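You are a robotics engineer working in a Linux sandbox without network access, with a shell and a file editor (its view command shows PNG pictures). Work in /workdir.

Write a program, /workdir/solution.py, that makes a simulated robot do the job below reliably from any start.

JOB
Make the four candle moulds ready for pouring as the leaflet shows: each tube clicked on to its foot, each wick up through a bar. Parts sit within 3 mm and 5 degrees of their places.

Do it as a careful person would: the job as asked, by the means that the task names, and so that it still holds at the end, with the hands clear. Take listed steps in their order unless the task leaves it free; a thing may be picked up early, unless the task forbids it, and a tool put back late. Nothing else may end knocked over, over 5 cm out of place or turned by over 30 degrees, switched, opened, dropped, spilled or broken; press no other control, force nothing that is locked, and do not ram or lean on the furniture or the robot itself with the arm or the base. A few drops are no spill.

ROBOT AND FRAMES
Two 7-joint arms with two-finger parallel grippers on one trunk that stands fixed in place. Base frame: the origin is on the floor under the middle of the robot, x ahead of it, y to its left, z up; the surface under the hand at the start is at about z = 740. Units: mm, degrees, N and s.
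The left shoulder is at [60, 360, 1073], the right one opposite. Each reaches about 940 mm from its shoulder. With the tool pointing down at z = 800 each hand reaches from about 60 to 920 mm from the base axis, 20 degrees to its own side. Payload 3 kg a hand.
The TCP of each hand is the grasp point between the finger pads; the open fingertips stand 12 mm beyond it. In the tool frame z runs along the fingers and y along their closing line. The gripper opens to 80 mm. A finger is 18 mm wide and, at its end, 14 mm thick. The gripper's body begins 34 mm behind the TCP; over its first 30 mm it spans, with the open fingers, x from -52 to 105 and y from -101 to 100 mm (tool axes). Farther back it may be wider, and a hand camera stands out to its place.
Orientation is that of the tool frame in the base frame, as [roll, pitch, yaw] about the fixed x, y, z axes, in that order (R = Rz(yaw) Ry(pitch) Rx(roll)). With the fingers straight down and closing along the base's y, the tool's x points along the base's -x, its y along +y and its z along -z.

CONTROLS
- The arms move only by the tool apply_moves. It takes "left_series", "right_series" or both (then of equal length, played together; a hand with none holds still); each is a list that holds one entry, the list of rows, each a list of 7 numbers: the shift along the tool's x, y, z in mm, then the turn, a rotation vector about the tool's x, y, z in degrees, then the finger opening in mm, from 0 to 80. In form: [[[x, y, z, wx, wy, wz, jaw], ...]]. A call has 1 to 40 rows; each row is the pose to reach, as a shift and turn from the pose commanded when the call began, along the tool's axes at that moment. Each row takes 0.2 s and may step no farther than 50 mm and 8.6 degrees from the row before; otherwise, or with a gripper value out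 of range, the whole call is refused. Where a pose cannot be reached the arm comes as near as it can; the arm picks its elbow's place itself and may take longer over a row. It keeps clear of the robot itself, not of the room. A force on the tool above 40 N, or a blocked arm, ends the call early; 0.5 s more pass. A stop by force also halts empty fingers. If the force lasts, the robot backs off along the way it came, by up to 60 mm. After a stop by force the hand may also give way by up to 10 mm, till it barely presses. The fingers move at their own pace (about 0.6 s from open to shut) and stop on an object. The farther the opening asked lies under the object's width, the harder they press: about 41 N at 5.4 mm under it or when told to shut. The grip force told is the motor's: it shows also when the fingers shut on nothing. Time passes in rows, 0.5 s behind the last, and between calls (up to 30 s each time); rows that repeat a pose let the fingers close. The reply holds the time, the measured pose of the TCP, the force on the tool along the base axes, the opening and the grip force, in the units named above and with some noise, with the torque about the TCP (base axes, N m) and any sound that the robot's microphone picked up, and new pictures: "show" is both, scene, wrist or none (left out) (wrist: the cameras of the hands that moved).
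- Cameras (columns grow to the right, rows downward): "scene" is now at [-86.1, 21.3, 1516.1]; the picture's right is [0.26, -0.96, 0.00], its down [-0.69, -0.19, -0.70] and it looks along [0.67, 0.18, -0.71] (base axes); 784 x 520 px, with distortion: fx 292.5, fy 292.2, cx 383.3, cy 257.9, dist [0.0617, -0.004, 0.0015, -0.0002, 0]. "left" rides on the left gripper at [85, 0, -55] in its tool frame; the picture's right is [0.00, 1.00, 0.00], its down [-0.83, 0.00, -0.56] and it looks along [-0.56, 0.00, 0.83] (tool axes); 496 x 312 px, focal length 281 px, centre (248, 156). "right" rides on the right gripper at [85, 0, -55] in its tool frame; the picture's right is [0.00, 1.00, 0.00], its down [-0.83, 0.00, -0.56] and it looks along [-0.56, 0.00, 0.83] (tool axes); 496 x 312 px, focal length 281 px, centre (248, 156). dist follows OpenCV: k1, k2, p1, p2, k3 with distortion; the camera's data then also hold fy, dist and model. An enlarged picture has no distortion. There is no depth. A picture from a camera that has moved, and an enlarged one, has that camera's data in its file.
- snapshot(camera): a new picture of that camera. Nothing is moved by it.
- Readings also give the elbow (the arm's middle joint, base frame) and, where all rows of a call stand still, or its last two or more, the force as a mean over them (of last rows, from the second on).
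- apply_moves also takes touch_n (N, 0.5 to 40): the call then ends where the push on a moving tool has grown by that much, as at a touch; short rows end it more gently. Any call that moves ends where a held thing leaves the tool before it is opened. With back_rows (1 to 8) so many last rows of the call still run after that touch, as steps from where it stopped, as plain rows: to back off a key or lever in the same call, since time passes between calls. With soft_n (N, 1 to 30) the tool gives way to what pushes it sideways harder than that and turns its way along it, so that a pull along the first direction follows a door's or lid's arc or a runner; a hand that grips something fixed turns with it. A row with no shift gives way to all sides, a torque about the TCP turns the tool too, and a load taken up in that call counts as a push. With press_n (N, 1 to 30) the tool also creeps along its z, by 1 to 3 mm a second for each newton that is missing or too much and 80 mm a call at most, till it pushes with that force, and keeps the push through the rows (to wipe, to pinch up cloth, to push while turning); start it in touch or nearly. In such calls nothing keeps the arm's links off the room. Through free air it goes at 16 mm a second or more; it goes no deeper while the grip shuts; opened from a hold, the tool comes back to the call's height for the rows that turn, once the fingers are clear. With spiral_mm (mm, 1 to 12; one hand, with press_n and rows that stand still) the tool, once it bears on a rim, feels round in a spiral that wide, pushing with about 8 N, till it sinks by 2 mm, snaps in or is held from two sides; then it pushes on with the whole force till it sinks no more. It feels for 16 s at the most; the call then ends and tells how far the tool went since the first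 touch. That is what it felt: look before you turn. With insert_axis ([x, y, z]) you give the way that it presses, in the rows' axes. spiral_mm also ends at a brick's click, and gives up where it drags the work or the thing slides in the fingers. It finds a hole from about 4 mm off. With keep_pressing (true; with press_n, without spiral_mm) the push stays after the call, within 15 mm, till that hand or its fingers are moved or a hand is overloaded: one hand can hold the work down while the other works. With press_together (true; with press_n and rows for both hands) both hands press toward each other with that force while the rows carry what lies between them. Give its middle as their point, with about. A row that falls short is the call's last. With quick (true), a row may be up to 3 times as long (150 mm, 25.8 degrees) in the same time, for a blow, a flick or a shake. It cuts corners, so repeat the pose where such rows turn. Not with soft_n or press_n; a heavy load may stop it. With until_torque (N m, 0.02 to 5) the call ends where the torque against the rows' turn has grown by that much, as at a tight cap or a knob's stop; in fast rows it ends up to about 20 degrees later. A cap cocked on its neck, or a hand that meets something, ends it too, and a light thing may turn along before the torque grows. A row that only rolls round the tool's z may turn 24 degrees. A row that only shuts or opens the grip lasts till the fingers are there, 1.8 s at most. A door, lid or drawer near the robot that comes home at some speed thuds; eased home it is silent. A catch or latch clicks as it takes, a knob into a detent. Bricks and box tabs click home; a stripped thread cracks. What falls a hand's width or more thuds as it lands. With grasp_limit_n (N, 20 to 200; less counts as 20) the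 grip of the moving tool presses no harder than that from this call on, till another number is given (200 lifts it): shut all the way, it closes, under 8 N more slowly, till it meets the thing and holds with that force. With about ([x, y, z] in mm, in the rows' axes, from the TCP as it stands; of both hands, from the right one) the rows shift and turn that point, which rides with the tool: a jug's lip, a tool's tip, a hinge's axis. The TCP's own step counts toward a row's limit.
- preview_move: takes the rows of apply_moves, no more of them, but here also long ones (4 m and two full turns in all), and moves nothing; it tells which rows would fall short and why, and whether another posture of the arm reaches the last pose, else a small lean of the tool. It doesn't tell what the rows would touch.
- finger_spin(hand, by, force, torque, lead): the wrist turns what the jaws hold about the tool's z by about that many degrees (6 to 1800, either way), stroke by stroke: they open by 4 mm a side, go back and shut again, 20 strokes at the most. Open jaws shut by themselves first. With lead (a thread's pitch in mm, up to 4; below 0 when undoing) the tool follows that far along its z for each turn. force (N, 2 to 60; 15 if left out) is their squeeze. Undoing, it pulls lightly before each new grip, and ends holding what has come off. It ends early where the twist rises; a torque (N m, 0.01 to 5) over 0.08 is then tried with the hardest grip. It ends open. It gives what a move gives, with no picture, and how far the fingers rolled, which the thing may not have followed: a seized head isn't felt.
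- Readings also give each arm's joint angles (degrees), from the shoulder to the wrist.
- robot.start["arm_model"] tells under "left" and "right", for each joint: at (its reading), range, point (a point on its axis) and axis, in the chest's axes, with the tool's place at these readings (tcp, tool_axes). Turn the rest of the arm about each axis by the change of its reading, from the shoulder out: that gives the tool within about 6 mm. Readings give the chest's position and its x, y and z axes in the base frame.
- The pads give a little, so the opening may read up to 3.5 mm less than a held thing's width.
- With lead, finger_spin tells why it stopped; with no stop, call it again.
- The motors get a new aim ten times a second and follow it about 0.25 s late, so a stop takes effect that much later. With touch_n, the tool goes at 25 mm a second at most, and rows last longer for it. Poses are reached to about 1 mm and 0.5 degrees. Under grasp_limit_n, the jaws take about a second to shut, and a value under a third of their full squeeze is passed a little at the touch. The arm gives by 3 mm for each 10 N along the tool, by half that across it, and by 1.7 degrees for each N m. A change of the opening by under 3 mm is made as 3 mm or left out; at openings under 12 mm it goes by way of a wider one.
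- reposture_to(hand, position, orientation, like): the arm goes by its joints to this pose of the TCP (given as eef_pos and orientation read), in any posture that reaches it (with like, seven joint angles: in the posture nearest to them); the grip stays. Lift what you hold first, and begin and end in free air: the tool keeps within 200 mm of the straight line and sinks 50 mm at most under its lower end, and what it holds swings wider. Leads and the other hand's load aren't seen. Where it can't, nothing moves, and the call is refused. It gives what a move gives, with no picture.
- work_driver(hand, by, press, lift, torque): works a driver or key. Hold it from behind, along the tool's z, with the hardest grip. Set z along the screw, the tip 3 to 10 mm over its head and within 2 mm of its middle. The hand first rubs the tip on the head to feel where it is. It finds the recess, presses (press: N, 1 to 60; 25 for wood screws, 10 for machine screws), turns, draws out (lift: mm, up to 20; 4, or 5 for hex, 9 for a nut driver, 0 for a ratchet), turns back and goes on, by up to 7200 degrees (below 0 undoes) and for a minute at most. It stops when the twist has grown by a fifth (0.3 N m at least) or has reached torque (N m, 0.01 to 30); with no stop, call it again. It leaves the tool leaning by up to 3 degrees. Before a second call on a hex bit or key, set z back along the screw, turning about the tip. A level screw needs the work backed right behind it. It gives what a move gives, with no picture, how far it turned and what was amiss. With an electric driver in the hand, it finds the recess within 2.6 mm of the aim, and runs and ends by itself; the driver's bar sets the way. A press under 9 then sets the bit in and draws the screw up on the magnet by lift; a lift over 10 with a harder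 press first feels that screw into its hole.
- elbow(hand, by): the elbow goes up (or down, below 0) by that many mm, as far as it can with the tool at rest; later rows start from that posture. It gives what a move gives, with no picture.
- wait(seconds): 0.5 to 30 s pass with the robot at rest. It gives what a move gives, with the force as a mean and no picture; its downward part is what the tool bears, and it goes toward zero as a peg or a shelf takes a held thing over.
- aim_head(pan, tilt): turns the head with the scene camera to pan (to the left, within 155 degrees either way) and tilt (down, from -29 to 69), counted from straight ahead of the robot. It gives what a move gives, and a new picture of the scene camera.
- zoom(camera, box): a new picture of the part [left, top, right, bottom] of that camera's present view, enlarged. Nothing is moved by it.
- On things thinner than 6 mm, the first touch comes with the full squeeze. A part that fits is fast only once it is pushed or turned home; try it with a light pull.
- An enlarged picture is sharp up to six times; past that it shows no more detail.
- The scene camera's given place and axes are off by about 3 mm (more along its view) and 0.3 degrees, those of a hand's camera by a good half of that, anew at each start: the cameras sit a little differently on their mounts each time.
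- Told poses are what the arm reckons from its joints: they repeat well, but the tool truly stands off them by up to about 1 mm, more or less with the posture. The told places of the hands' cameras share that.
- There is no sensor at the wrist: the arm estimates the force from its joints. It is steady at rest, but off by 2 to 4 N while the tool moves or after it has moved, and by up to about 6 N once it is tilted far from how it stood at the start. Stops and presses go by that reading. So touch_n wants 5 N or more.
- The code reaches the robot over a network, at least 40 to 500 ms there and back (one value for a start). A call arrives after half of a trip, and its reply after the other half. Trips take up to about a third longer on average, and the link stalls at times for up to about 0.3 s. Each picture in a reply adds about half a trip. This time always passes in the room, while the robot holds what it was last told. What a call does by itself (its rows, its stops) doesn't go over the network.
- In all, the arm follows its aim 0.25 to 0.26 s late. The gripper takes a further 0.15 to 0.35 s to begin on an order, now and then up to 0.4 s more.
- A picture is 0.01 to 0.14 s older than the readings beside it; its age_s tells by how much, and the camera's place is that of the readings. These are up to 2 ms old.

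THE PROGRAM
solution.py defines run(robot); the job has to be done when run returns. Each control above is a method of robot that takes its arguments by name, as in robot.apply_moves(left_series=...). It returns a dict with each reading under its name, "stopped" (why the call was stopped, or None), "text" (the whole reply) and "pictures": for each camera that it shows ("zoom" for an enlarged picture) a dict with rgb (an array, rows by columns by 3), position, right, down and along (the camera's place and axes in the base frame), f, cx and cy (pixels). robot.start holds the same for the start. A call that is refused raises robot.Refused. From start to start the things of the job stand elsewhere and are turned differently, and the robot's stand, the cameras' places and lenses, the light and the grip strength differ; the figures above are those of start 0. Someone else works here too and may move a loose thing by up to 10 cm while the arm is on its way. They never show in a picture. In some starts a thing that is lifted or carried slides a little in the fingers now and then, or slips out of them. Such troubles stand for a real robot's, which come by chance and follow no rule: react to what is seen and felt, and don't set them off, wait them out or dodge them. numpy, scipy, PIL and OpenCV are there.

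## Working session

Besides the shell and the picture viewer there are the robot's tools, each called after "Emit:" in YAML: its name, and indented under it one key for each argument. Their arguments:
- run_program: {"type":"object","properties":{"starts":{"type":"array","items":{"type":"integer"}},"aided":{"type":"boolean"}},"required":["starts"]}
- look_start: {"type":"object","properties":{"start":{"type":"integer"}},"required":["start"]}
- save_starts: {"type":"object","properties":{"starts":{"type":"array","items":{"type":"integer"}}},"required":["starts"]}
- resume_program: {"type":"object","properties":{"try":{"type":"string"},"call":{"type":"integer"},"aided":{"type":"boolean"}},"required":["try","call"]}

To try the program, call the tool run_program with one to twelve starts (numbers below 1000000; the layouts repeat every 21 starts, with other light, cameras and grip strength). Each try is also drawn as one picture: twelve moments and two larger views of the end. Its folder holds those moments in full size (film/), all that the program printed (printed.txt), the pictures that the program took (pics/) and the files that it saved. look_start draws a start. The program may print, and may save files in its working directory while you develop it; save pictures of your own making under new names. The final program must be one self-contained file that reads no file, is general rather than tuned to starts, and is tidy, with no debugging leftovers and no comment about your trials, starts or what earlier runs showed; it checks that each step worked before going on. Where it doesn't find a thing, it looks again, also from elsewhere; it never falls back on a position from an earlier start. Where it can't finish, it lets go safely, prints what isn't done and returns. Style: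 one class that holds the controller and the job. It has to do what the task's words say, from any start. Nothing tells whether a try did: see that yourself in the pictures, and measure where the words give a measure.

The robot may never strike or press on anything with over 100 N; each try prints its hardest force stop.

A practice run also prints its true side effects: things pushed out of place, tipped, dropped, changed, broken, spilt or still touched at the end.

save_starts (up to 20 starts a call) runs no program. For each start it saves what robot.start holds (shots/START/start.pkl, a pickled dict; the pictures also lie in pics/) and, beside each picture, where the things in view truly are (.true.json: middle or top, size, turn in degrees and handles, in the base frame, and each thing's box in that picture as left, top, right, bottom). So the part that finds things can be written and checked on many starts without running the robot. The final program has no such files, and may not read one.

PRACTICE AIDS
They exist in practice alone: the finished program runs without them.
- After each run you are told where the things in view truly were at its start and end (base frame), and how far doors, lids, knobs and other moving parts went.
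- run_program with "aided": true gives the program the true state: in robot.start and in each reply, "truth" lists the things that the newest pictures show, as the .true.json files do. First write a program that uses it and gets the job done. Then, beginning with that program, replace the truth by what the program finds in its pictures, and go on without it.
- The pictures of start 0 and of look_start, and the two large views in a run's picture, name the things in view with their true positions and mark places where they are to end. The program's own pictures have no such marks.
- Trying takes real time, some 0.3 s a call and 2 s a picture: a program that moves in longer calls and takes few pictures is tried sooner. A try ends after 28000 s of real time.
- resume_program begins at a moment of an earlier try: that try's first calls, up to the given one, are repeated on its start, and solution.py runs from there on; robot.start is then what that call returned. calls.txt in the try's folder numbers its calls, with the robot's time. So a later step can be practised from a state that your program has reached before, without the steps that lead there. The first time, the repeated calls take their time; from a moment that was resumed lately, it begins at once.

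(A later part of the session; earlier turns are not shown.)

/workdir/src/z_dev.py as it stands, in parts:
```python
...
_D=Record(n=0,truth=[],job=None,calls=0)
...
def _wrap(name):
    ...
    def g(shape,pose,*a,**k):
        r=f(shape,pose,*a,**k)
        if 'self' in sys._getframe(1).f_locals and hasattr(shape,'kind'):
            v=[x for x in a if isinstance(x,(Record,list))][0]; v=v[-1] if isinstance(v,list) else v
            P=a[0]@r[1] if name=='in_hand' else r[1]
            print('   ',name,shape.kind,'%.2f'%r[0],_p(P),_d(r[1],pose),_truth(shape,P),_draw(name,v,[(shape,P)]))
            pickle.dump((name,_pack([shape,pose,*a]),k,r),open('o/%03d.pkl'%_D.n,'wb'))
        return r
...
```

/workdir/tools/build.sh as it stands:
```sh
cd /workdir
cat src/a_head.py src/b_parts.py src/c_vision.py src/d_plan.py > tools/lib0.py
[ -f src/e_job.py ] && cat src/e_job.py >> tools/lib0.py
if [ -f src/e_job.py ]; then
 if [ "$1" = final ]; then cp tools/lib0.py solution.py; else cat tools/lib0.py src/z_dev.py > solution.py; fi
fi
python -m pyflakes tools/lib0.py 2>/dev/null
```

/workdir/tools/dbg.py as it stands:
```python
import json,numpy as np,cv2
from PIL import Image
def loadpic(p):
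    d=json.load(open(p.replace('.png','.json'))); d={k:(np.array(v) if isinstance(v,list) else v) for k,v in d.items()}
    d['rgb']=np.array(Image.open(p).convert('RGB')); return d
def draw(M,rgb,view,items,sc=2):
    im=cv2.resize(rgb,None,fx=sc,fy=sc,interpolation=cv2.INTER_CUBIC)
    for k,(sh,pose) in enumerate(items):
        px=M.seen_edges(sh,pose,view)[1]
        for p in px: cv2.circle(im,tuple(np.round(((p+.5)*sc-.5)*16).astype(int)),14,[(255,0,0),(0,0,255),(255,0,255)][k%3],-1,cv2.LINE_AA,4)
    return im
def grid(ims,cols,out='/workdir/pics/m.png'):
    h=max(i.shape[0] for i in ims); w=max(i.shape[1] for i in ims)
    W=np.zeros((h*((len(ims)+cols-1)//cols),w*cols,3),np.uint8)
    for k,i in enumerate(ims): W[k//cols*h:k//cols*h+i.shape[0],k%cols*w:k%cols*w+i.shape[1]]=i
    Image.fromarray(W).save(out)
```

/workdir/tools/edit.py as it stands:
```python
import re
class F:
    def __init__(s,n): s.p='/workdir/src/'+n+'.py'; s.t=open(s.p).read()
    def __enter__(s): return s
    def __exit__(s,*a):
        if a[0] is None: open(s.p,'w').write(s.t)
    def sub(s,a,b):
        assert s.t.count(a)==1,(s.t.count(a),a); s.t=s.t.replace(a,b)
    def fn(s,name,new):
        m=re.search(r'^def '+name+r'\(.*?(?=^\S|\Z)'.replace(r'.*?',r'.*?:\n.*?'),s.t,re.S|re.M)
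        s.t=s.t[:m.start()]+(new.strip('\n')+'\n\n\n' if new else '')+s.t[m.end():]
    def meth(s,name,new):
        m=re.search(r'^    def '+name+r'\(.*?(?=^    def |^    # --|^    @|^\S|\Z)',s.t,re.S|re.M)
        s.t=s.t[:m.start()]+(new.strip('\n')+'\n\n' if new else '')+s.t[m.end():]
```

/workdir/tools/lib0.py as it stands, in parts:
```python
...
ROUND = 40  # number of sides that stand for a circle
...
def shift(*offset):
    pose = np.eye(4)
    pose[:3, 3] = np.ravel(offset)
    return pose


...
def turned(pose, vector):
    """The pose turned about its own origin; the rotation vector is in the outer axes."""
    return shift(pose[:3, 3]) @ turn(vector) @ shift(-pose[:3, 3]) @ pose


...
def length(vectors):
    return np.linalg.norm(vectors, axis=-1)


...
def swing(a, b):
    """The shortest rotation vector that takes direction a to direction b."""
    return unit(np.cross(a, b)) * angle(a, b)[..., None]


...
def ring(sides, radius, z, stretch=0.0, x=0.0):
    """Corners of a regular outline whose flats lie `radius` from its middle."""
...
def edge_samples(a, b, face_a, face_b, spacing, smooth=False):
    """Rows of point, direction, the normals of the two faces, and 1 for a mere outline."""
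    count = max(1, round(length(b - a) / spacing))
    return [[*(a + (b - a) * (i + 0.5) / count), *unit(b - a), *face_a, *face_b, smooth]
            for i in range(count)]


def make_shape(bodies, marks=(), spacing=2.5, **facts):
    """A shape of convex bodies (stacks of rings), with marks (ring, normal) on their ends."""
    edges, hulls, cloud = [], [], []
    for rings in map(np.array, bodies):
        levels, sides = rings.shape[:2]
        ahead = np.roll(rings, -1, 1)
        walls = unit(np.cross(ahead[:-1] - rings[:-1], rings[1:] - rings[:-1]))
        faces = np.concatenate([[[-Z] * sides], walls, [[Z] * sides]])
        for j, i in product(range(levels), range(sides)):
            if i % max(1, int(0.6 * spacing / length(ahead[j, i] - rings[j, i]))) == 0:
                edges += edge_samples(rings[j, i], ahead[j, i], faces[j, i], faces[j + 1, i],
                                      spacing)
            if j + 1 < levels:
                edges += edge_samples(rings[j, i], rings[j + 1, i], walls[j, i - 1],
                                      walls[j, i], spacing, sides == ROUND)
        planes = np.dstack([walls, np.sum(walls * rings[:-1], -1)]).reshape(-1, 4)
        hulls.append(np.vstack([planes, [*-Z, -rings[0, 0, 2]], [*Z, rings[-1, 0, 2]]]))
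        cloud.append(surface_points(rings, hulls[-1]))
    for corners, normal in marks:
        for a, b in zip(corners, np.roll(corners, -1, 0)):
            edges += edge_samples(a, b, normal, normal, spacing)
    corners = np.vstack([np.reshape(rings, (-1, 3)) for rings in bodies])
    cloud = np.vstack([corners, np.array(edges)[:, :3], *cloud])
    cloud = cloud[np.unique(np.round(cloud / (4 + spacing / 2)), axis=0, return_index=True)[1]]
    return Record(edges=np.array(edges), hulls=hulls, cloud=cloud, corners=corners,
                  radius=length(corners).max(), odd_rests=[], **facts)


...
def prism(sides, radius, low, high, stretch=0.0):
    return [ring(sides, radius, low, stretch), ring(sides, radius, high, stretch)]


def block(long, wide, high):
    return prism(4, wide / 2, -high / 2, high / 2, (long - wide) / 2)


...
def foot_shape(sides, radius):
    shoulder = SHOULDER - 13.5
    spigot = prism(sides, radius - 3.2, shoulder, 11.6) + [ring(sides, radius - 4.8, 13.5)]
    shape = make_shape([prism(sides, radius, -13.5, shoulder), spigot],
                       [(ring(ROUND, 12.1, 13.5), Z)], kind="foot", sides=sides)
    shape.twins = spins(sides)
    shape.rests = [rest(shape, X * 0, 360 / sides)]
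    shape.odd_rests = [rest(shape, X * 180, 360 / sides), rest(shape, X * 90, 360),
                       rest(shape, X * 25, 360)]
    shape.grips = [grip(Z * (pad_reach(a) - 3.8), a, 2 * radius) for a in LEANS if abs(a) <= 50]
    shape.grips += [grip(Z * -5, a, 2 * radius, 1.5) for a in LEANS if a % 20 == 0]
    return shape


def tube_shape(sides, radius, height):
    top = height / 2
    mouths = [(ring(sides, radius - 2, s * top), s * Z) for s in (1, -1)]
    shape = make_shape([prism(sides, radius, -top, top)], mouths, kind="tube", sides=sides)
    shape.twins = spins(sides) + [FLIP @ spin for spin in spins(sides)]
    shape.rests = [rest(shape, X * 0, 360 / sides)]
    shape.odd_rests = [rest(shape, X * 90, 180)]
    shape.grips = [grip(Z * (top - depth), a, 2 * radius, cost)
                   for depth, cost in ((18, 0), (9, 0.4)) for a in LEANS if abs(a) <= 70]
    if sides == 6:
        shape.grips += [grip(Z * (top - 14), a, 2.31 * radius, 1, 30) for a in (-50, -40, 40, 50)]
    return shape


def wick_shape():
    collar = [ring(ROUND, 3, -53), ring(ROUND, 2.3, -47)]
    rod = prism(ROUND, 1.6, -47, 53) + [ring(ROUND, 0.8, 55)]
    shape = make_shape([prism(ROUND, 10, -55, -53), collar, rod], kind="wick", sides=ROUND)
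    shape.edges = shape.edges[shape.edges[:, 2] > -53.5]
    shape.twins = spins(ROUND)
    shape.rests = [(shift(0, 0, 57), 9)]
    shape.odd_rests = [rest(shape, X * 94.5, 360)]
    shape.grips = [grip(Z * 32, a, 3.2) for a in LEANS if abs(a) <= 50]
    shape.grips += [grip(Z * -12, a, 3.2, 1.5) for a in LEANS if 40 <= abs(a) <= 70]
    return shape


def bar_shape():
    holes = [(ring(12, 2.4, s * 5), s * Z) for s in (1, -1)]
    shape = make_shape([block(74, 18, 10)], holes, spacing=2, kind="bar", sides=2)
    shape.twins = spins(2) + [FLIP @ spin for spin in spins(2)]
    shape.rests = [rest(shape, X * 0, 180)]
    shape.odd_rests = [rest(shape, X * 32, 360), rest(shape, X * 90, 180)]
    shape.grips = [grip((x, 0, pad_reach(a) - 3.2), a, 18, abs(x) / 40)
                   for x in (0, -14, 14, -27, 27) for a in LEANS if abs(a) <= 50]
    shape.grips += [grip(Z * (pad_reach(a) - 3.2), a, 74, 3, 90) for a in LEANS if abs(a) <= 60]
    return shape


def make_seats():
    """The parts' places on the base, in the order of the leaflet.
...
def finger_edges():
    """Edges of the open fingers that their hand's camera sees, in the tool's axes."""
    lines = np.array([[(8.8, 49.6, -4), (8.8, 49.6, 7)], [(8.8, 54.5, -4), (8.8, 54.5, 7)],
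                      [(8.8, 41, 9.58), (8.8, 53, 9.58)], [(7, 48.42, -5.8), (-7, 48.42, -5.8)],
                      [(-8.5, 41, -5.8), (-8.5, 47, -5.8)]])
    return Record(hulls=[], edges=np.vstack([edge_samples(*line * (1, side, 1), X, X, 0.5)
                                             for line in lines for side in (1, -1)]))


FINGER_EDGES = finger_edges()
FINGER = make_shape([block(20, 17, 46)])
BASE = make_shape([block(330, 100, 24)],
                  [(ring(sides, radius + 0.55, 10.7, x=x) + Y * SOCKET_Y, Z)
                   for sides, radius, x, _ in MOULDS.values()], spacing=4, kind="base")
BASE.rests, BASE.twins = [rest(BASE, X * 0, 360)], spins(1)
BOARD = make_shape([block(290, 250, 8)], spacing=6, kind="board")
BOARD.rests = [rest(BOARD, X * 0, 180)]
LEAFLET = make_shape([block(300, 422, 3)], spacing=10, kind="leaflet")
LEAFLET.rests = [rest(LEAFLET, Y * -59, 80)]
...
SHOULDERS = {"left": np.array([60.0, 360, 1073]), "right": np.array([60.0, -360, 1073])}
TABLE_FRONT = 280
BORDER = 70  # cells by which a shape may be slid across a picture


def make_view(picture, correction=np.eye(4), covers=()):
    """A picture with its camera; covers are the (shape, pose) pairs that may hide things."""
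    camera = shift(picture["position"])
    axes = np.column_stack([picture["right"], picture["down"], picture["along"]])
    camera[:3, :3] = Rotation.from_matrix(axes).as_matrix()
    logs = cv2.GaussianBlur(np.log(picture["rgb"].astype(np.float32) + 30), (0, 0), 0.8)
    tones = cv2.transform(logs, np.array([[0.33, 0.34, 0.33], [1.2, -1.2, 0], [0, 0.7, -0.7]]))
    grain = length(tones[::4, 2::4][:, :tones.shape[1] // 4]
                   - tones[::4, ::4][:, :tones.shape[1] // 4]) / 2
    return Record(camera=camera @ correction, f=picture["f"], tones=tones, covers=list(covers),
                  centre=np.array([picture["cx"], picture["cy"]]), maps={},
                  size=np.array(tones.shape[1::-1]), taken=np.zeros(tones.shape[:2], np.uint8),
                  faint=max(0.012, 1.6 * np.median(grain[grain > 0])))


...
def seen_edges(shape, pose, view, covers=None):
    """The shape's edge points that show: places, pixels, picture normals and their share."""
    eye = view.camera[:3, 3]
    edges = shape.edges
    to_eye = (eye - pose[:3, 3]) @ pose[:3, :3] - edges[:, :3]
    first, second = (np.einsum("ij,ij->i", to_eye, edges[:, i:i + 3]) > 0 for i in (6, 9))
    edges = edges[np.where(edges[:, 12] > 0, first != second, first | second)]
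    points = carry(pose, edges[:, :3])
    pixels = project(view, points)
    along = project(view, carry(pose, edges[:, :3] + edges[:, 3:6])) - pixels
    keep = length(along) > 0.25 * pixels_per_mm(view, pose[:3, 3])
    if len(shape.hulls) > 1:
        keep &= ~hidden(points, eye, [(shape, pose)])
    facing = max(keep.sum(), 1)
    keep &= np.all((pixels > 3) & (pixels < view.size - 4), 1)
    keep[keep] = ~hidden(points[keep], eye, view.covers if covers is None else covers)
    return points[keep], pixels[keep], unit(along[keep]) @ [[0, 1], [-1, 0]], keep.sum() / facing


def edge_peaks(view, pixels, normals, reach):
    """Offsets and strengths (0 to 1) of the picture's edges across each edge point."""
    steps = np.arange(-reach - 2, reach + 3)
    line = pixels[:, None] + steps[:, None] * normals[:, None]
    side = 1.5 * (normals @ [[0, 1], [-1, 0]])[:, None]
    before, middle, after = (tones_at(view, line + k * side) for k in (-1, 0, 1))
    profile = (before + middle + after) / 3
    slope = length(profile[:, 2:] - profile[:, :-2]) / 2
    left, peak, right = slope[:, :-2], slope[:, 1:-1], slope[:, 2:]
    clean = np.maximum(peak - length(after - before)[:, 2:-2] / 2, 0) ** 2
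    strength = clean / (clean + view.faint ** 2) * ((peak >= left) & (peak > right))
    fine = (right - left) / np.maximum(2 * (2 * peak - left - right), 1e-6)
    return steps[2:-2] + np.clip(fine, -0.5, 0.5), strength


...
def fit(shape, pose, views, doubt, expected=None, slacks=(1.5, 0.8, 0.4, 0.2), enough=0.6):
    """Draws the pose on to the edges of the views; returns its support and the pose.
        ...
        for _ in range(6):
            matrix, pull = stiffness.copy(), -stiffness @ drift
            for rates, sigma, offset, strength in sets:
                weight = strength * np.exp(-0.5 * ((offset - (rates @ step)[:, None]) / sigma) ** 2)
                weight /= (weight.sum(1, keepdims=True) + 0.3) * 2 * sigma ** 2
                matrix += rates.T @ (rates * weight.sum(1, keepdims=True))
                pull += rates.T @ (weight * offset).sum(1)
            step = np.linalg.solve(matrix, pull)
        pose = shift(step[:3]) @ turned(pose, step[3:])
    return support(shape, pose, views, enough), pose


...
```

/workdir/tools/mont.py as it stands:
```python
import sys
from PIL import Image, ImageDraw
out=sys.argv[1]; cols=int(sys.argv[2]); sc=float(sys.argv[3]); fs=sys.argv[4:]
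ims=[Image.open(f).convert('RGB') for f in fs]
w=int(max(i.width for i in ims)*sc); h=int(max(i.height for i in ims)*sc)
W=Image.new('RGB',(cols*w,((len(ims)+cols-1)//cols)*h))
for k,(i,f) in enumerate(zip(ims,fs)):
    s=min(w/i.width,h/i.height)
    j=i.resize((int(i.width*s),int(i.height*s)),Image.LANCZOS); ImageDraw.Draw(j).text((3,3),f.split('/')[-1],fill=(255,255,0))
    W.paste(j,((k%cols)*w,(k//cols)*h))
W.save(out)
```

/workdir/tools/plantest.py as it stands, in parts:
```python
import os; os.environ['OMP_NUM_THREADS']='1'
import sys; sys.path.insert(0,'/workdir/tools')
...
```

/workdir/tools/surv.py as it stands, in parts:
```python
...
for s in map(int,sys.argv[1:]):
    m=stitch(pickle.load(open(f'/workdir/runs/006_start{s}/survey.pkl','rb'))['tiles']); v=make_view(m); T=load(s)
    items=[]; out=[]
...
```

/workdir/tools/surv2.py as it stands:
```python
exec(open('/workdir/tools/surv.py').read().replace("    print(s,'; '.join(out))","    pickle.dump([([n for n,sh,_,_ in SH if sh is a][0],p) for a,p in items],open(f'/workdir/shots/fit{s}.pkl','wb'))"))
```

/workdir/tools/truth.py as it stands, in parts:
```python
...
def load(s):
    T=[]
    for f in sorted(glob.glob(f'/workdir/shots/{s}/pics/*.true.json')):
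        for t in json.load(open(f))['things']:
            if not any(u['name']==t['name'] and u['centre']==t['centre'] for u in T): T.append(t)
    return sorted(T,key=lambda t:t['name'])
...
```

```bash
cd /workdir; tools/lg 9 | cut -c1-200 | tail -n +10 | head -100
```

```text
 c29 l 2 at [504.6 550.1 762.1] d[0 -0.5 -0.1] r[0 -0.5 0] F [-1.9 -1.6 0.9] gap 54.2 
 in_hand foot 0.73 [720.6 8 805.9] tilt0.1 yaw-74.9 d[0.1 0.1 0.1] r[-0.1 0.2 0] TRUE err[-0.4 0 -0.1] yaw-62 tilt0 #006
 track base 0.84 [714.8 130.7 751.1] tilt0.0 yaw-90.0 d[-1.1 0.4 -0.3] r[0 0 0] TRUE err[-0.2 0.7 -0.9] yaw-90 tilt0 #007
 in_hand foot 0.76 [720 7.7 782.9] tilt0.2 yaw-75.0 d[0.1 -0.1 0.2] r[0 0.1 0] TRUE err[0 -0.3 -0.1] yaw-62 tilt0 #008
 track base 0.83 [714.7 130.7 751.1] tilt0.0 yaw-90.0 d[0 -0.1 0.1] r[0 0 0] TRUE err[-0.3 0.7 -0.9] yaw-90 tilt0 #009
 c38 l 13 {'touch_n': 7} at [720.8 7.2 777.9] d[0.5 -0.2 6.6] r[-0.2 0.1 0] F [-1.6 -5.1 1.4] gap 54.2 part z768.9 stopped in row 11 (left hand): the force on the tool changed by as much as was asked;
 c39 l 2 at [719.7 7.1 778.1] d[-1.1 -0.1 0.2] r[0 0 0] F [-1.4 -3.6 0.8] gap 68.3 
 fit foot 0.81 [718.9 7.9 769.3] tilt0.5 yaw-75.2 d[-0.9 0.2 0.7] r[0.4 0.3 -0.2] TRUE err[-0.1 0.9 0.3] yaw-62 tilt0 #010
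== foot of the hexagon mould t54 call 41 cpu10
 plan left cost0.1 direct w50 pick [779 349 767 2 0 -57] place [720 92 777 0 0 -68] 0.3s
 identify foot 0.85 [774.6 348.1 760.8] tilt0.0 yaw2.8 d[-3.8 -0.6 2.1] r[0.9 -1.5 -0.4] TRUE err[-0.4 0.1 -0.2] yaw3 tilt0 #011
 plan left cost0.1 direct w50 pick [775 348 769 0 0 -56] place [720 92 777 0 0 -68] 0.3s
 settle foot 0.81 [774.5 348.1 761] tilt0.0 yaw2.8 d[0 0 0.2] r[0 0 0] TRUE err[-0.5 0.1 0] yaw3 tilt0 #012
 c49 l 10 {'touch_n': 12} at [774.4 347.7 768.6] d[-0.1 -0.4 -0.6] r[-0.3 0.1 -0.1] F [-2.9 -2.4 0.6] gap 62.3 
 c50 l 2 at [774.4 347.8 768.6] d[0 0.1 0] r[0 0 0.4] F [-1.7 -2.2 1.6] gap 49.3 
 in_hand foot 0.70 [718.8 90.6 806.6] tilt0.1 yaw-30.4 d[0 0.2 -0.2] r[0 -0.1 0] TRUE err[-0.2 -0.4 -0.4] yaw-30 tilt0 #013
 track base 0.72 [715 130.9 750.9] tilt0.0 yaw-90.1 d[0.3 0.2 -0.2] r[0 0 -0.1] TRUE err[0 0.9 -1.1] yaw-90 tilt0 #014
 in_hand foot 0.71 [720.1 92.2 783.1] tilt0.1 yaw-29.8 d[-0.4 -0.1 0] r[0 0.2 0] TRUE err[0.1 0.2 0.1] yaw-30 tilt0 #015
 track base 0.82 [715 130.6 751.3] tilt0.0 yaw-90.0 d[0 -0.3 0.3] r[0 0 0] TRUE err[0 0.6 -0.7] yaw-90 tilt0 #016
 c59 l 13 {'touch_n': 7} at [720.1 91.5 776.7] d[0.2 -0.3 6.9] r[0.1 0 0.2] F [-0.2 -3.5 3.4] gap 49.3 part z769.3 stopped in row 10 (left hand): the force on the tool changed by as much as was asked;
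 c60 l 2 at [720.1 91.5 776.7] d[0 0 0] r[0 0 0] F [-0.3 -3.6 3.3] gap 62.3 
 fit foot 0.77 [720 91.8 769.4] tilt0.2 yaw-29.9 d[0 0.2 0.6] r[0.2 0 0.2] TRUE err[0 0.8 0.4] yaw-30 tilt0 #017
== foot of the square mould t84 call 62 cpu11
 plan left cost1.0 direct w44 pick [612 312 768 -10 -8 78] place [720 174 778 -10 4 -86] 0.3s
 identify foot 0.82 [609.6 311.9 760.9] tilt0.0 yaw-33.4 d[-2.8 -0.6 1.8] r[0.3 0.6 0.9] TRUE err[-0.4 -0.1 -0.1] yaw-33 tilt0 #018
 plan left cost0.6 direct w44 pick [609 312 770 -10 -8 79] place [720 174 778 -10 4 -86] 0.3s
 settle foot 0.81 [609.5 311.8 761.2] tilt0.0 yaw-33.4 d[-0.1 -0.1 0.3] r[0 0 0] TRUE err[-0.5 -0.2 0.2] yaw-33 tilt0 #019
 c70 l 10 {'touch_n': 12} at [609 311.2 770.5] d[-0.2 -0.2 0.2] r[0.1 0 -0.2] F [0.5 -3.5 2.6] gap 56.3 
 c71 l 2 at [608.9 311.1 770.6] d[-0.1 -0.1 0.1] r[-0.3 -0.1 0.4] F [-0.7 -2.7 0.7] gap 43.1 
 in_hand foot 0.68 [719.9 173.5 806.7] tilt0.5 yaw179.7 d[0.1 0.1 0] r[-0.1 0.5 0.1] TRUE err[-0.1 0.5 -0.3] yaw180 tilt0 #020
 track base 0.69 [714.8 130.9 751] tilt0.0 yaw-90.1 d[-0.2 0.3 -0.3] r[0 0 -0.1] TRUE err[-0.2 0.9 -1] yaw-90 tilt0 #021
 in_hand foot 0.67 [719.7 174.2 782] tilt0.1 yaw-179.9 d[0.1 0.2 -0.1] r[0.1 0.1 0] TRUE err[-0.3 0.2 0] yaw-180 tilt1 #022
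 track base 0.79 [715 130.3 751.1] tilt0.0 yaw-90.0 d[0.2 -0.6 0.1] r[0 0 0.1] TRUE err[0 0.3 -0.9] yaw-90 tilt0 #023
 c80 l 13 {'touch_n': 7} at [719.7 173.8 778.6] d[0 -0.3 6.9] r[0.2 0 0.1] F [-0.7 -3.5 1.7] gap 43.1 part z769.2 stopped in row 9 (left hand): the force on the tool changed by as much as was asked; t
 c81 l 2 at [719.8 173.8 778.6] d[0.1 0 0] r[-0.1 0.5 0] F [-0.6 -2.4 1.5] gap 56.2 
 fit foot 0.78 [720.1 173.6 769.2] tilt0.4 yaw-179.9 d[0.1 0.3 0.6] r[0.4 0 0.1] TRUE err[0.1 0.6 0.2] yaw-180 tilt0 #024
== foot of the slim mould t116 call 83 cpu13
 plan left cost0.1 direct w38 pick [691 446 768 5 0 0] place [720 253 777 0 0 54] 0.8s
 identify foot 0.48 [689.4 446.2 753] tilt4.6 yaw8.3 d[-0.6 0 -6.8] r[2.8 -0.2 13.7] TRUE err[1.4 0.2 -8] yaw-162 tilt0 #025
 plan left cost0.1 direct w38 pick [690 446 761 5 0 1] place [720 253 777 0 0 54] 0.7s
 settle foot 0.37 [689.8 446.1 751.9] tilt4.8 yaw11.3 d[0.4 -0.1 -1.1] r[1 0.2 2.9] TRUE err[1.8 0.1 -9.1] yaw-162 tilt0 #026
 identify foot 0.81 [688.1 446.1 761] tilt0.0 yaw12.0 d[-1.3 -0.1 8] r[0.5 -4.6 3.7] TRUE err[0.1 0.1 0] yaw-162 tilt0 #027
 plan left cost0.1 direct w38 pick [688 446 769 0 0 4] place [720 253 777 0 0 54] 0.7s
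 settle foot 0.77 [688 446.3 761.1] tilt0.0 yaw6.5 d[0 0.1 0.1] r[0 0 -5.6] TRUE err[0 0.3 0.1] yaw-162 tilt0 #028
 identify foot 0.84 [688.4 446.5 760.8] tilt0.0 yaw20.9 d[0.3 0.3 -0.2] r[0 0 8.9] TRUE err[0.4 0.5 -0.2] yaw-162 tilt0 #029
 plan left cost0.4 direct w38 pick [689 447 770 10 0 -2] place [720 253 778 10 -2 -31] 0.8s
 settle foot 0.81 [688 446.4 761.2] tilt0.0 yaw23.5 d[-0.4 -0.1 0.4] r[0 0 2.6] TRUE err[0 0.4 0.2] yaw-162 tilt0 #030
 c95 l 9 {'touch_n': 12} at [688.9 446.6 771] d[0.4 0.1 0.7] r[0 -0.1 0] F [-1.2 -3.2 0.7] gap 50.2 
 c96 l 2 at [688.9 446.6 770.9] d[0 0 -0.1] r[0 0 0] F [-1.2 -3.2 0.8] gap 36.4 
 in_hand foot 0.79 [720.2 253.8 806.8] tilt0.3 yaw-30.0 d[-0.1 0.2 0] r[-0.2 0 0] TRUE err[0.2 -0.2 -0.2] yaw144 tilt0 #031
 track base 0.83 [715.1 130.9 751.3] tilt0.0 yaw-89.9 d[0.1 0.6 0.1] r[0 0 0.1] TRUE err[0.1 0.9 -0.7] yaw-90 tilt0 #032
 in_hand foot 0.82 [719.7 253.4 782.2] tilt0.1 yaw-29.9 d[0 -0.3 0.2] r[-0.1 0.3 0] TRUE err[-0.3 0.4 -0.8] yaw144 tilt0 #033
 track base 0.82 [715 130.7 751.3] tilt0.0 yaw-89.9 d[-0.1 -0.1 0] r[0 0 0] TRUE err[0 0.7 -0.7] yaw-90 tilt0 #034
 c105 l 13 {'touch_n': 7} at [720.7 253.1 778.8] d[0.2 -0.2 6.5] r[0 0.1 0] F [-0.7 -4.0 2.0] gap 36.4 part z768.9 stopped in row 12 (left hand): the force on the tool changed by as much as was asked;
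 c106 l 2 at [720.7 253.1 778.8] d[0 0 0] r[0 0 0] F [-0.7 -4.0 1.5] gap 50.4 
 fit foot 0.82 [720.1 254.3 769.7] tilt0.3 yaw-29.5 d[0.4 0.5 0.9] r[0.3 -0.1 0.4] TRUE err[0.1 0.3 0.7] yaw144 tilt0 #035
== wick of the wide mould t149 call 108 cpu17
 plan left cost0.0 direct w3 pick [656 353 839 1 0 -4] place [720 8 867 0 0 -2] 0.5s
 identify wick 0.70 [650.7 352.7 808.3] tilt0.0 yaw-10.2 d[-4.2 -0.2 4.1] r[0.2 -1.2 -6.3] TRUE err[-1.3 0.7 2.3] yaw-78 tilt0 #036
 plan left cost0.0 direct w3 pick [651 353 843 0 0 5] place [720 8 867 0 0 -2] 0.5s
 settle wick 0.74 [651.6 352.6 805.6] tilt0.0 yaw-10.2 d[0.9 -0.2 -2.7] r[0 0 0] TRUE err[-0.4 0.6 -0.4] yaw-78 tilt0 #037
 c116 l 9 {'touch_n': 12} at [651.7 352.2 841.3] d[0.1 -0.4 0.7] r[0.3 -0.1 -0.1] F [-1.2 -0.7 0.7] gap 15.4 
 c117 l 2 at [651.7 352.2 841.2] d[0 0 -0.1] r[0 0 0] F [-1.1 -0.7 0.6] gap 2.6 
 in_hand wick 0.78 [719.1 10 870.5] tilt0.1 yaw-45.0 d[2.1 0.3 -3.1] r[-0.2 0 0] TRUE err[-1.9 2 2.5] yaw-113 tilt0 #038
 track base 0.74 [714.9 131.1 751.3] tilt0.0 yaw-90.1 d[-0.1 0.3 0] r[0 0 -0.2] TRUE err[-0.1 1.1 -0.7] yaw-90 tilt0 #039
 in_hand wick 0.84 [718.9 8 844.4] tilt0.6 yaw-45.0 d[0.9 0 -1.1] r[0 -0.6 0] TRUE err[-3.1 2 3.4] yaw-113 tilt0 #040
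 track base 0.79 [714.9 130.9 751.2] tilt0.0 yaw-90.1 d[0 -0.2 0] r[0 0 0] TRUE err[-0.1 0.9 -0.8] yaw-90 tilt0 #041
 c126 l 12 {'touch_n': 6} at [722.8 5.9 873.1] d[0.3 0 15.5] r[0.2 -0.1 0.1] F [-0.8 -3.2 2.9] gap 2.6 part z841.8 stopped in row 4 (left hand): the force on the tool changed by as much as was asked; 
 c127 l 2 at [722.6 6.9 873.2] d[-0.2 1 0.1] r[0 0 0] F [-0.1 -2.8 1.7] gap 15.6 
 fit wick 0.68 [717.9 8.3 833.6] tilt0.1 yaw-45.0 d[-1.9 0.4 1.4] r[0 -0.1 0] TRUE err[-1.1 1.3 0.6] yaw-111 tilt0 #042
== wick of the hexagon mould t174 call 129 cpu18
 plan left cost0.0 direct w3 pick [644 409 839 1 0 5] place [720 92 867 0 0 7] 0.4s
 identify wick 0.77 [639.5 407.5 806.5] tilt0.0 yaw-13.3 d[-3.4 -0.9 2.1] r[0.4 -1.4 -8.8] TRUE err[-0.5 0.5 0.5] yaw-78 tilt0 #043
 plan left cost0.0 direct w3 pick [639 407 842 0 0 -3] place [720 92 867 0 0 7] 0.4s
 settle wick 0.75 [639.5 407.4 806.4] tilt0.0 yaw-13.1 d[0 -0.1 -0.1] r[0 0 0.2] TRUE err[-0.5 0.4 0.4] yaw-78 tilt0 #044
 c136 l 10 {'touch_n': 12} at [639.8 407.6 841.5] d[0.3 0.2 0.1] r[0.1 0 -0.2] F [-0.3 -1.8 4.0] gap 15.6 
 c137 l 2 at [639.8 407.6 841.6] d[0 0 0.1] r[0 0 0] F [-0.4 -1.7 4.0] gap 2.6 
 in_hand wick 0.82 [716.3 94 870] tilt0.6 yaw-30.1 d[2.5 0 -2.3] r[0 -0.7 0] TRUE err[-2.7 1 3] yaw-95 tilt0 #045
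 track base 0.83 [714.7 130.6 751.3] tilt0.0 yaw-90.0 d[-0.2 -0.3 0.1] r[0 0 0] TRUE err[-0.3 0.6 -0.7] yaw-90 tilt0 #046
 in_hand wick 0.83 [719.8 91.5 843.3] tilt0.7 yaw-30.1 d[0.5 0.3 -0.6] r[0 -0.6 0] TRUE err[-3.2 1.5 3.3] yaw-95 tilt1 #047
 track base 0.84 [714.7 130.8 751.4] tilt0.0 yaw-90.0 d[0 0.3 0.1] r[0 0 0] TRUE err[-0.3 0.8 -0.6] yaw-90 tilt0 #048
 c146 l 11 {'touch_n': 6} at [723.6 90.3 872.5] d[0.1 -0.1 13.8] r[0.2 0 -0.1] F [-1.5 -3.2 2.9] gap 2.6 part z840.2 stopped in row 4 (left hand): the force on the tool changed by as much as was asked
 c147 l 2 at [723.6 90.2 872.5] d[0 -0.1 0] r[0 -0.1 0] F [-1.4 -3.2 2.9] gap 15.6 
 fit wick 0.58 [718.9 91.8 835.2] tilt0.5 yaw-29.8 d[-0.8 0 2.8] r[0.2 0.5 0.2] TRUE err[-1.1 0.8 2.2] yaw-93 tilt0 #049
== wick of the square mould t199 call 149 cpu19
 plan left cost0.0 direct w3 pick [632 464 839 2 0 0] place [720 174 867 0 0 1] 0.4s
 identify wick 0.78 [627.8 462.4 806.7] tilt0.0 yaw-22.6 d[-3.8 -0.7 2.4] r[0.7 -1.6 -18.4] TRUE err[-1.2 0.4 0.7] yaw-78 tilt0 #050
 plan left cost0.0 direct w3 pick [628 462 842 0 0 -3] place [720 174 867 0 0 1] 0.4s
 settle wick 0.75 [627.7 462.3 806.9] tilt0.0 yaw-22.8 d[-0.1 -0.1 0.2] r[0 0 -0.2] TRUE err[-1.3 0.3 0.9] yaw-78 tilt0 #051
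 c156 l 10 {'touch_n': 12} at [628.1 462.3 841.9] d[0.4 0 0] r[0.1 0 -0.2] F [-1.6 -4.7 3.0] gap 15.6 
 c157 l 2 at [628.1 462.2 841.9] d[0 -0.1 0] r[0 0 0] F [-1.4 -4.8 3.0] gap 2.4 
 in_hand wick 0.80 [718.7 172.9 869.8] tilt0.2 yaw-44.9 d[1.5 0.2 -1.7] r[0 0.2 0] TRUE err[-2.3 0.9 2.8] yaw-99 tilt0 #052
 track base 0.82 [714.8 130.5 751.1] tilt0.0 yaw-90.0 d[0.1 -0.3 -0.3] r[0 0 0] TRUE err[-0.2 0.5 -0.9] yaw-90 tilt0 #053
 in_hand wick 0.83 [718.7 173.3 843.6] tilt0.6 yaw-44.9 d[1.1 -0.1 -0.6] r[0 -0.8 0] TRUE err[-3.3 1.3 3.6] yaw-99 tilt0 #054
 track base 0.82 [714.8 130.1 750.9] tilt0.0 yaw-90.0 d[0 -0.3 -0.2] r[0 0 0] TRUE err[-0.2 0.1 -1.1] yaw-90 tilt0 #055
 c166 l 11 {'touch_n': 6} at [722.5 172.7 872.8] d[-0.4 0.5 14.2] r[-0.1 -0.1 0] F [-1.6 -2.4 1.0] gap 2.6 part z840.1 stopped in row 4 (left hand): the force on the tool changed by as much as was ask
 c167 l 2 at [722.5 172.7 872.8] d[0 0 0] r[0 0 0] F [-1.4 -2.6 0.6] gap 15.6 
 fit wick 0.70 [718.8 173.7 833.8] tilt0.1 yaw-45.4 d[-1 0.5 1.9] r[0 -0.1 -0.4] TRUE err[-1.2 0.7 0.8] yaw-97 tilt0 #056
== wick of the slim mould t224 call 169 cpu21
 plan left cost0.0 direct w3 pick [620 518 839 2 0 -6] place [720 253 867 0 0 -6] 0.3s
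```

```bash
cd /workdir && sed -i 's|s/,//g|s/,//g; s/stopped in row [0-9]* ([a-z ]*): the force on the tool changed by as much as was asked[^[]*/TOUCH /; s/TRUE err/E/; s/{.touch_n.: /T/|' tools/lg; tools/lg 9 | cut -c1-210 | sed -n '/tube of the wide/,$p' | grep -v "track base"
```

```text
== tube of the wide mould t247 call 189 cpu22
 plan right cost2.6 direct w54 pick [735 -234 795 40 18 64] place [720 6 819 40 14 76] 1.0s
 identify tube 0.45 [738.2 -220.7 784.3] tilt26.0 yaw-3.9 d[2.5 11.7 4.6] r[24.7 -8.7 0] E[23.2 -76.7 0.3] yaw-78 tilt0 #064
 plan right cost2.3 direct w54 pick [736 -230 807 20 0 -36] place [719 6 828 40 15 82] 1.0s
 settle tube 0.36 [737.7 -222.6 783.5] tilt21.5 yaw-2.9 d[-0.4 -2 -0.8] r[-4.5 0.9 0.4] E[22.7 -78.6 -0.5] yaw-78 tilt0 #065
 identify tube 0.16 [754.6 -207.7 784.1] tilt7.5 yaw-4.0 d[16.4 13 -0.2] r[-19.6 15.2 -0.4] E[39.6 -63.7 0.1] yaw-78 tilt0 #066
 stock c205 #067 tube[774 -259 780]t0
 plan right cost2.5 direct w54 pick [774 -261 796 40 12 64] place [720 6 819 40 14 76] 0.8s
 identify tube 0.60 [773.6 -254.1 780.4] tilt13.4 yaw-3.1 d[-0.3 5.4 0.1] r[13.2 -1.6 0.7] E[-65.4 -32.1 -15.6] yaw120 tilt0 #068
 plan right cost3.2 direct w54 pick [773 -259 795 53 15 54] place [720 6 819 40 14 76] 1.1s
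 settle tube 0.60 [774.2 -255.5 780.6] tilt10.9 yaw-3.5 d[0.5 -1.4 0.1] r[-2.7 -0.6 -0.5] E[-64.8 -33.5 -15.4] yaw120 tilt0 #069
 c213 r 10 T12} at [773.2 -260.2 795.2] d[-0.2 0 0] r[-0.2 0.3 0] F [2.1 0.6 1.6] gap 66.0 
 c214 r 2 at [773.2 -260.3 795.4] d[0 -0.1 0.2] r[-0.1 0.1 0] F [2.1 0.5 1.7] gap 53.5 
 in_hand tube 0.72 [720.4 3.4 948.7] tilt9.8 yaw0.3 d[-2.5 -0.2 -2.8] r[-0.1 -9.8 -0.1] E[5.4 147.4 164.7] yaw-78 tilt0 #070
 in_hand tube 0.77 [719.5 2.9 821.9] tilt10.8 yaw-0.1 d[-1.9 0.1 -5] r[0 -10.6 0] E[4.5 146.9 37.9] yaw-78 tilt0 #072
 c222 r 3 at [720.8 9.4 833.6] d[0.5 -0.4 2] r[0.3 -0.2 0] F [2.2 -1.9 6.7] gap 53.4 part z819.9 
 c223 r 20 T28} at [720.9 14.8 828.7] d[0.6 5 23.5] r[0.6 -0.5 0.3] F [4.4 0.2 3.8] gap 53.0 part z815.0 TOUCH 
 c224 r 2 at [721.4 14.9 828.7] d[0.5 0.1 0] r[0 0 0] F [4.3 0.1 2.9] gap 66.1 
 fit tube 0.10 [720.9 5.6 805.1] tilt2.6 yaw0.5 d[0.8 -2.4 0.3] r[2.5 0.6 0.4] E[5.9 149.6 21.1] yaw-78 tilt0 #074
== tube of the hexagon mould t307 call 226 cpu27
tube of the hexagon mould: no grip reaches it
== tube of the square mould t307 call 226 cpu30
 plan right cost5.9 RELAY w42 pick [805 -126 825 -10 0 6] place [440 159 815 -10 4 -45] 0.8s
 identify tube 0.72 [801.8 -125.8 791.3] tilt0.0 yaw11.9 d[-3.4 -0.4 1.6] r[-0.3 0 -0.6] E[-2.2 -0.8 2.3] yaw-78 tilt0 #075
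 plan right cost5.8 RELAY w42 pick [801 -126 826 -10 0 7] place [440 159 815 -10 4 -45] 0.7s
 settle tube 0.65 [802.1 -125.5 790.8] tilt0.0 yaw11.8 d[0.3 0.3 -0.5] r[0 0 -0.1] E[-1.9 -0.5 1.8] yaw-78 tilt0 #076
 c234 r 9 T12} at [800.9 -125.7 825.7] d[-0.7 -0.1 -0.1] r[0 -0.2 -0.1] F [-1.3 -0.8 3.6] gap 54.1 
 c235 r 2 at [800.8 -125.7 825.7] d[-0.1 0 0] r[-0.1 0 0] F [-0.9 -1.1 3.7] gap 42.1 
 in_hand tube 0.77 [440.6 160 800.2] tilt0.7 yaw90.3 d[0.2 0.2 0.2] r[0 -0.7 -0.3] E[0.6 -1 2.2] yaw0 tilt0 #077
 c242 r 8 T6} at [440.1 159.6 818.1] d[-0.1 0.2 4.6] r[0 0.2 -0.2] F [-0.5 0.8 -0.4] gap 42.0 part z783.0 TOUCH 
 c243 r 2 at [440.2 159.6 818.1] d[0.1 0 0] r[0 0 0] F [-0.5 0.7 0.1] gap 54.0 
 plan right cost2.7 direct w42 pick [442 160 808 40 5 36] place [718 174 840 40 -15 -108] 0.3s
 identify tube 0.68 [440.5 161.2 784.8] tilt0.0 yaw89.7 d[0.7 1 1.8] r[0 -0.2 -0.1] E[0.5 -0.8 3.8] yaw0 tilt0 #078
 plan right cost2.7 direct w42 pick [442 161 810 40 5 37] place [718 174 840 40 -15 -108] 0.3s
 settle tube 0.61 [440.3 161.3 783.9] tilt0.0 yaw89.8 d[-0.2 0.1 -0.9] r[0 0 0] E[0.3 -0.7 2.9] yaw0 tilt0 #079
 c252 r 10 T12} at [441.8 161.6 809.2] d[-0.4 0.3 0] r[0.2 0 -0.4] F [1.6 0.3 -0.1] gap 54.0 
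 c253 r 2 at [441.9 161.6 809.4] d[0.1 0 0.2] r[0 0 0] F [1.7 0.3 0.0] gap 42.1 
 c255 r 9 at [442.5 161.1 1032.2] d[-0.1 -0.3 -0.6] r[0 -0.3 -0.2] F [0.7 0.6 -1.4] gap 0.0 part z1006.7 stopped in row 8 (right hand): the held thing left the tool; the commanded pose is now the measured one [
tube of the square mould: the right arm did not arrive (stopped in row 8 (right hand): the held thing left the tool; the commanded pose is now the measured one)
END t353 calls 255 cpu 32
```

```bash
cd /workdir && python tools/mont.py pics/m.png 3 0.5 runs/012_start9/o/{025,040,047,064,065,068,070,072,078}.jpg
```

```text
(no output)
```

View /workdir/pics/m.png

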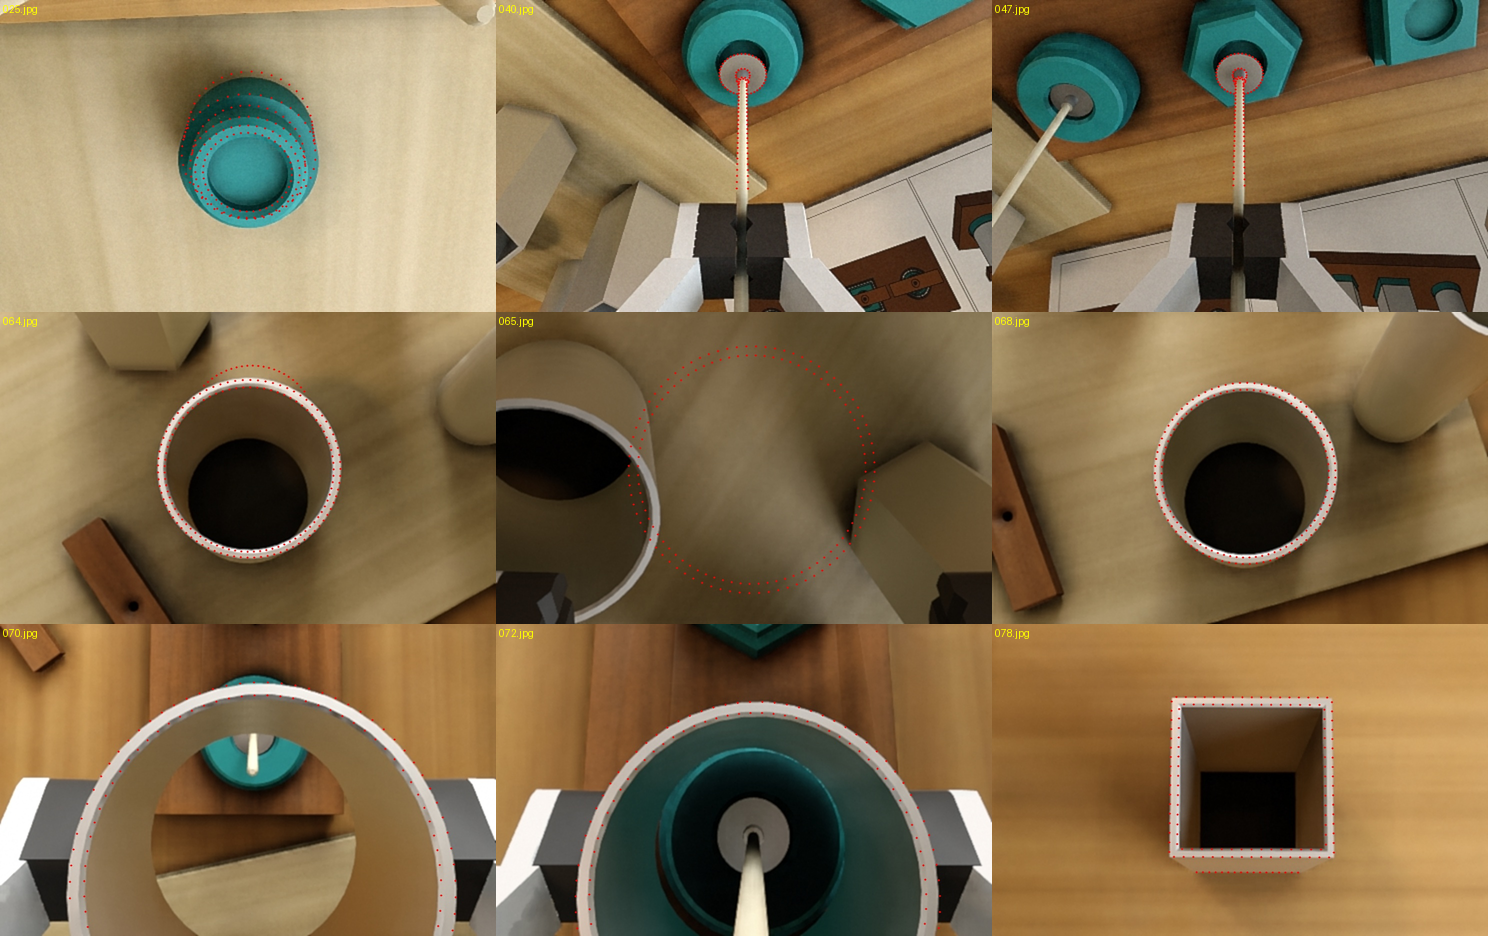

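```bash
cd /workdir && python - <<'EOF'
import sys; sys.path.insert(0,'/workdir/tools')
from edit import F
with F('c_vision') as f:
    f.sub('''    edges = edges[np.where(''','''    if shape.kind == "tube":  # its far mouth may show through the near one
        exits = edges[:, :3] - to_eye * 2 * edges[:, 2:3] / (to_eye[:, 2:] + 1e-9)
        walls = shape.hulls[0][:-2]
        first |= np.all([ends @ walls[:, :3].T < walls[:, 3] - 1.8
                         for ends in (exits, edges[:, :3])], (0, 2))
    edges = edges[np.where(''')
    f.sub('''logs = cv2.GaussianBlur(np.log(picture["rgb"].astype(np.float32) + 30), (0, 0), 0.8)''','''logs = np.log(cv2.GaussianBlur(picture["rgb"].astype(np.float32), (0, 0), 0.8) + 30)''')
    f.sub('''    left, peak, right = slope[:, :-2], slope[:, 1:-1], slope[:, 2:]
    clean = np.maximum(peak - length''','''    plain = slope * np.exp(GAMMA * (profile[:, 1:-1, 0] - 5))  # undoes the logarithm
    left, peak, right = plain[:, :-2], plain[:, 1:-1], plain[:, 2:]
    clean = np.maximum(slope[:, 1:-1] - length''')
    f.sub("TABLE_FRONT = 280\n","TABLE_FRONT = 280\nGAMMA = 1.0\n")
    f.sub('''        pose = shift(step[:3]) @ turned(pose, step[3:])
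''','''        if shape.sides == ROUND:
            step[3:] -= pose[:3, 2] * (pose[:3, 2] @ step[3:])
        pose = shift(step[:3]) @ turned(pose, step[3:])
''')
with F('a_head') as f:
    f.sub("def make_shape(bodies, marks=(), spacing=2.5, **facts):","def make_shape(kind, sides, bodies, marks=(), spacing=2.5):")
    f.sub("""    for rings in map(np.array, bodies):
        levels, sides = rings.shape[:2]""","""    for rings in map(np.array, bodies):
        levels = len(rings)""")
    f.sub("return Record(edges=np.array(edges), hulls=hulls, cloud=cloud, corners=corners,\n                  radius=length(corners).max(), odd_rests=[], **facts)","return Record(kind=kind, sides=sides, edges=np.array(edges), hulls=hulls, cloud=cloud,\n                  corners=corners, radius=length(corners).max(), odd_rests=[])")
with F('b_parts') as f:
    f.sub('''make_shape([prism(sides, radius, -13.5, shoulder), spigot],
                       [(ring(ROUND, 12.1, 13.5), Z)], kind="foot", sides=sides)''','''make_shape("foot", sides, [prism(sides, radius, -13.5, shoulder), spigot],
                       [(ring(ROUND, 12.1, 13.5), Z)])''')
    f.sub('make_shape([prism(sides, radius, -top, top)], mouths, kind="tube", sides=sides)','make_shape("tube", sides, [prism(sides, radius, -top, top)], mouths)')
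    f.sub('make_shape([prism(ROUND, 10, -55, -53), collar, rod], kind="wick", sides=ROUND)','make_shape("wick", ROUND, [prism(ROUND, 10, -55, -53), collar, rod])')
    f.sub('make_shape([block(74, 18, 10)], holes, spacing=2, kind="bar", sides=2)','make_shape("bar", 4, [block(74, 18, 10)], holes, spacing=2)')
    f.sub('''    return Record(hulls=[], edges=np.vstack([edge_samples(*line * (1, side, 1), X, X, 0.5)
                                             for line in lines for side in (1, -1)]))''','''    edges = [edge_samples(*line * (1, side, 1), X, X, 0.5) for line in lines for side in (1, -1)]
    return Record(kind="fingers", sides=4, hulls=[], edges=np.vstack(edges))''')
    f.sub('make_shape([block(20','make_shape("finger", 4, [block(20')
    f.sub('make_shape([block(330','make_shape("base", 4, [block(330'); f.sub(', kind="base"','')
    f.sub('make_shape([block(290','make_shape("board", 4, [block(290'); f.sub(', kind="board"','')
    f.sub('make_shape([block(300','make_shape("leaflet", 4, [block(300'); f.sub(', kind="leaflet"','')
with F('z_dev') as f:
    f.sub("and hasattr(shape,'kind')","and shape.kind!='fingers'")
    f.sub("k,r),open(","k,r,_D.truth),open(")
EOF
bash tools/build.sh
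cat > tools/replay.py <<'EOF'
import os; os.environ['OMP_NUM_THREADS']='1'
import sys; sys.path.insert(0,'/workdir/tools')
import pickle,glob,time
import lib0 as M
from lib0 import *
from dbg import draw,grid
np.set_printoptions(precision=2,suppress=True,linewidth=200)
def shapes(): return [BASE,LEAFLET,BOARD,BOARD]+sorted((s.shape for s in M.make_seats()),key=lambda s:s.kind!='tube')+[FINGER]
SH=shapes()
def unpack(a):
    if isinstance(a,list): return [unpack(x) for x in a]
    if isinstance(a,dict) and 'shape' in a: return SH[a['shape']]
    if isinstance(a,dict) and 'view' in a:
        c=a['camera']; rgb=cv2.imdecode(a['rgb'],1)
        v=M.make_view(dict(rgb=rgb,position=c[:3,3],right=c[:3,0],down=c[:3,1],along=c[:3,2],f=a['f'],cx=a['centre'][0],cy=a['centre'][1]),covers=[(SH[i],p) for i,p in a['covers']]); v.rgb=rgb
        return v
    return a
def rec(f):
    d=pickle.load(open(f,'rb')); a=unpack(d[1])
    v=[x for x in a[2:] if isinstance(x,(Record,list))][0]
    return Record(name=d[0],args=a,k=d[2],res=d[3],truth=d[4] if len(d)>4 else [],shape=a[0],sid=d[1][0]['shape'],views=v if isinstance(v,list) else [v],file=f,id=f.split('/')[-3][:3]+f.split('start')[1].replace('/o/','#').replace('.pkl','').join('s '))
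def recs(pat,names=None,kinds=None):
    for f in sorted(glob.glob('/workdir/runs/'+pat+'/o/*.pkl')):
        d=pickle.load(open(f,'rb'))
        if (names is None or d[0] in names) and (kinds is None or SH[d[1][0]['shape']].kind in kinds): yield rec(f)
EOF
cat > /tmp/t.py <<'EOF'
import sys; sys.path.insert(0,'/workdir/tools')
from replay import *
R=list(recs('012*'))
for g in (0,1,1.5,2):
    M.GAMMA=g; out={}
    for r in R:
        if r.res[0]<.55: continue
        P=r.args[2]@r.res[1] if r.name=='in_hand' else r.res[1]
        if r.name=='in_hand':
            if r.shape.kind!='wick' or P[2,3]<860: continue
            z=(r.args[2]@r.args[1])[2,3]
        elif r.name=='fit': continue
        else:
            h=r.shape.corners[:,2].max(); z=min((740+h,748+h,751+h)[:2+(r.shape.kind=='wick')],key=lambda z:abs(z-P[2,3]))
        P=turned(P,swing(P[:3,2],Z))
        s,p=fit(r.shape,P,r.views[-1:],(4,4,4,.01,.01,5),slacks=(3,1.5,.8,.4,.2,.2),enough=.1)
        out.setdefault(r.shape.kind+str(r.sid if r.shape.kind=='tube' else '')+r.name[:4],[]).append((p[2,3]-z,s))
    print(g,' '.join('%s %.1f±%.1f(%.2f)'%(k,np.mean(v,0)[0],np.std(v,0)[0],np.mean(v,0)[1]) for k,v in out.items()))
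EOF
python /tmp/t.py
```

```text
0 basetrac -0.6±0.6(0.80) footiden -0.7±0.1(0.82) footsett -0.5±0.1(0.82) wickiden 0.6±0.1(0.75) wicksett 1.4±1.2(0.74) wickin_h 3.7±0.7(0.79) tube4iden 3.2±0.0(0.60) tube4sett 3.3±0.0(0.66) tube6iden 3.2±0.7(0.69) tube6sett 2.5±0.5(0.65)
1 basetrac -0.7±0.6(0.80) footiden -0.5±0.1(0.84) footsett -0.4±0.1(0.83) wickiden 0.4±0.1(0.78) wicksett 0.2±0.1(0.78) wickin_h 1.9±0.7(0.80) tube4iden 2.4±0.0(0.75) tube4sett 2.5±0.0(0.72) tube6iden 2.6±0.6(0.76) tube6sett 1.8±0.0(0.71)
1.5 basetrac -0.7±0.6(0.79) footiden -0.5±0.1(0.84) footsett -0.3±0.1(0.83) wickiden 0.3±0.1(0.78) wicksett 0.2±0.1(0.78) wickin_h 1.1±0.6(0.80) tube4iden 2.5±0.0(0.79) tube4sett 2.4±0.0(0.74) tube6iden 2.1±0.4(0.78) tube6sett 1.6±0.1(0.74)
2 basetrac -0.9±0.9(0.78) footiden -0.4±0.2(0.84) footsett -0.3±0.2(0.83) wickiden 0.1±0.1(0.78) wicksett 0.1±0.2(0.78) wickin_h 0.3±0.6(0.79) tube4iden 2.4±0.0(0.81) tube4sett 2.1±0.0(0.75) tube6iden 2.0±0.5(0.78) tube6sett 1.5±0.1(0.77)
```

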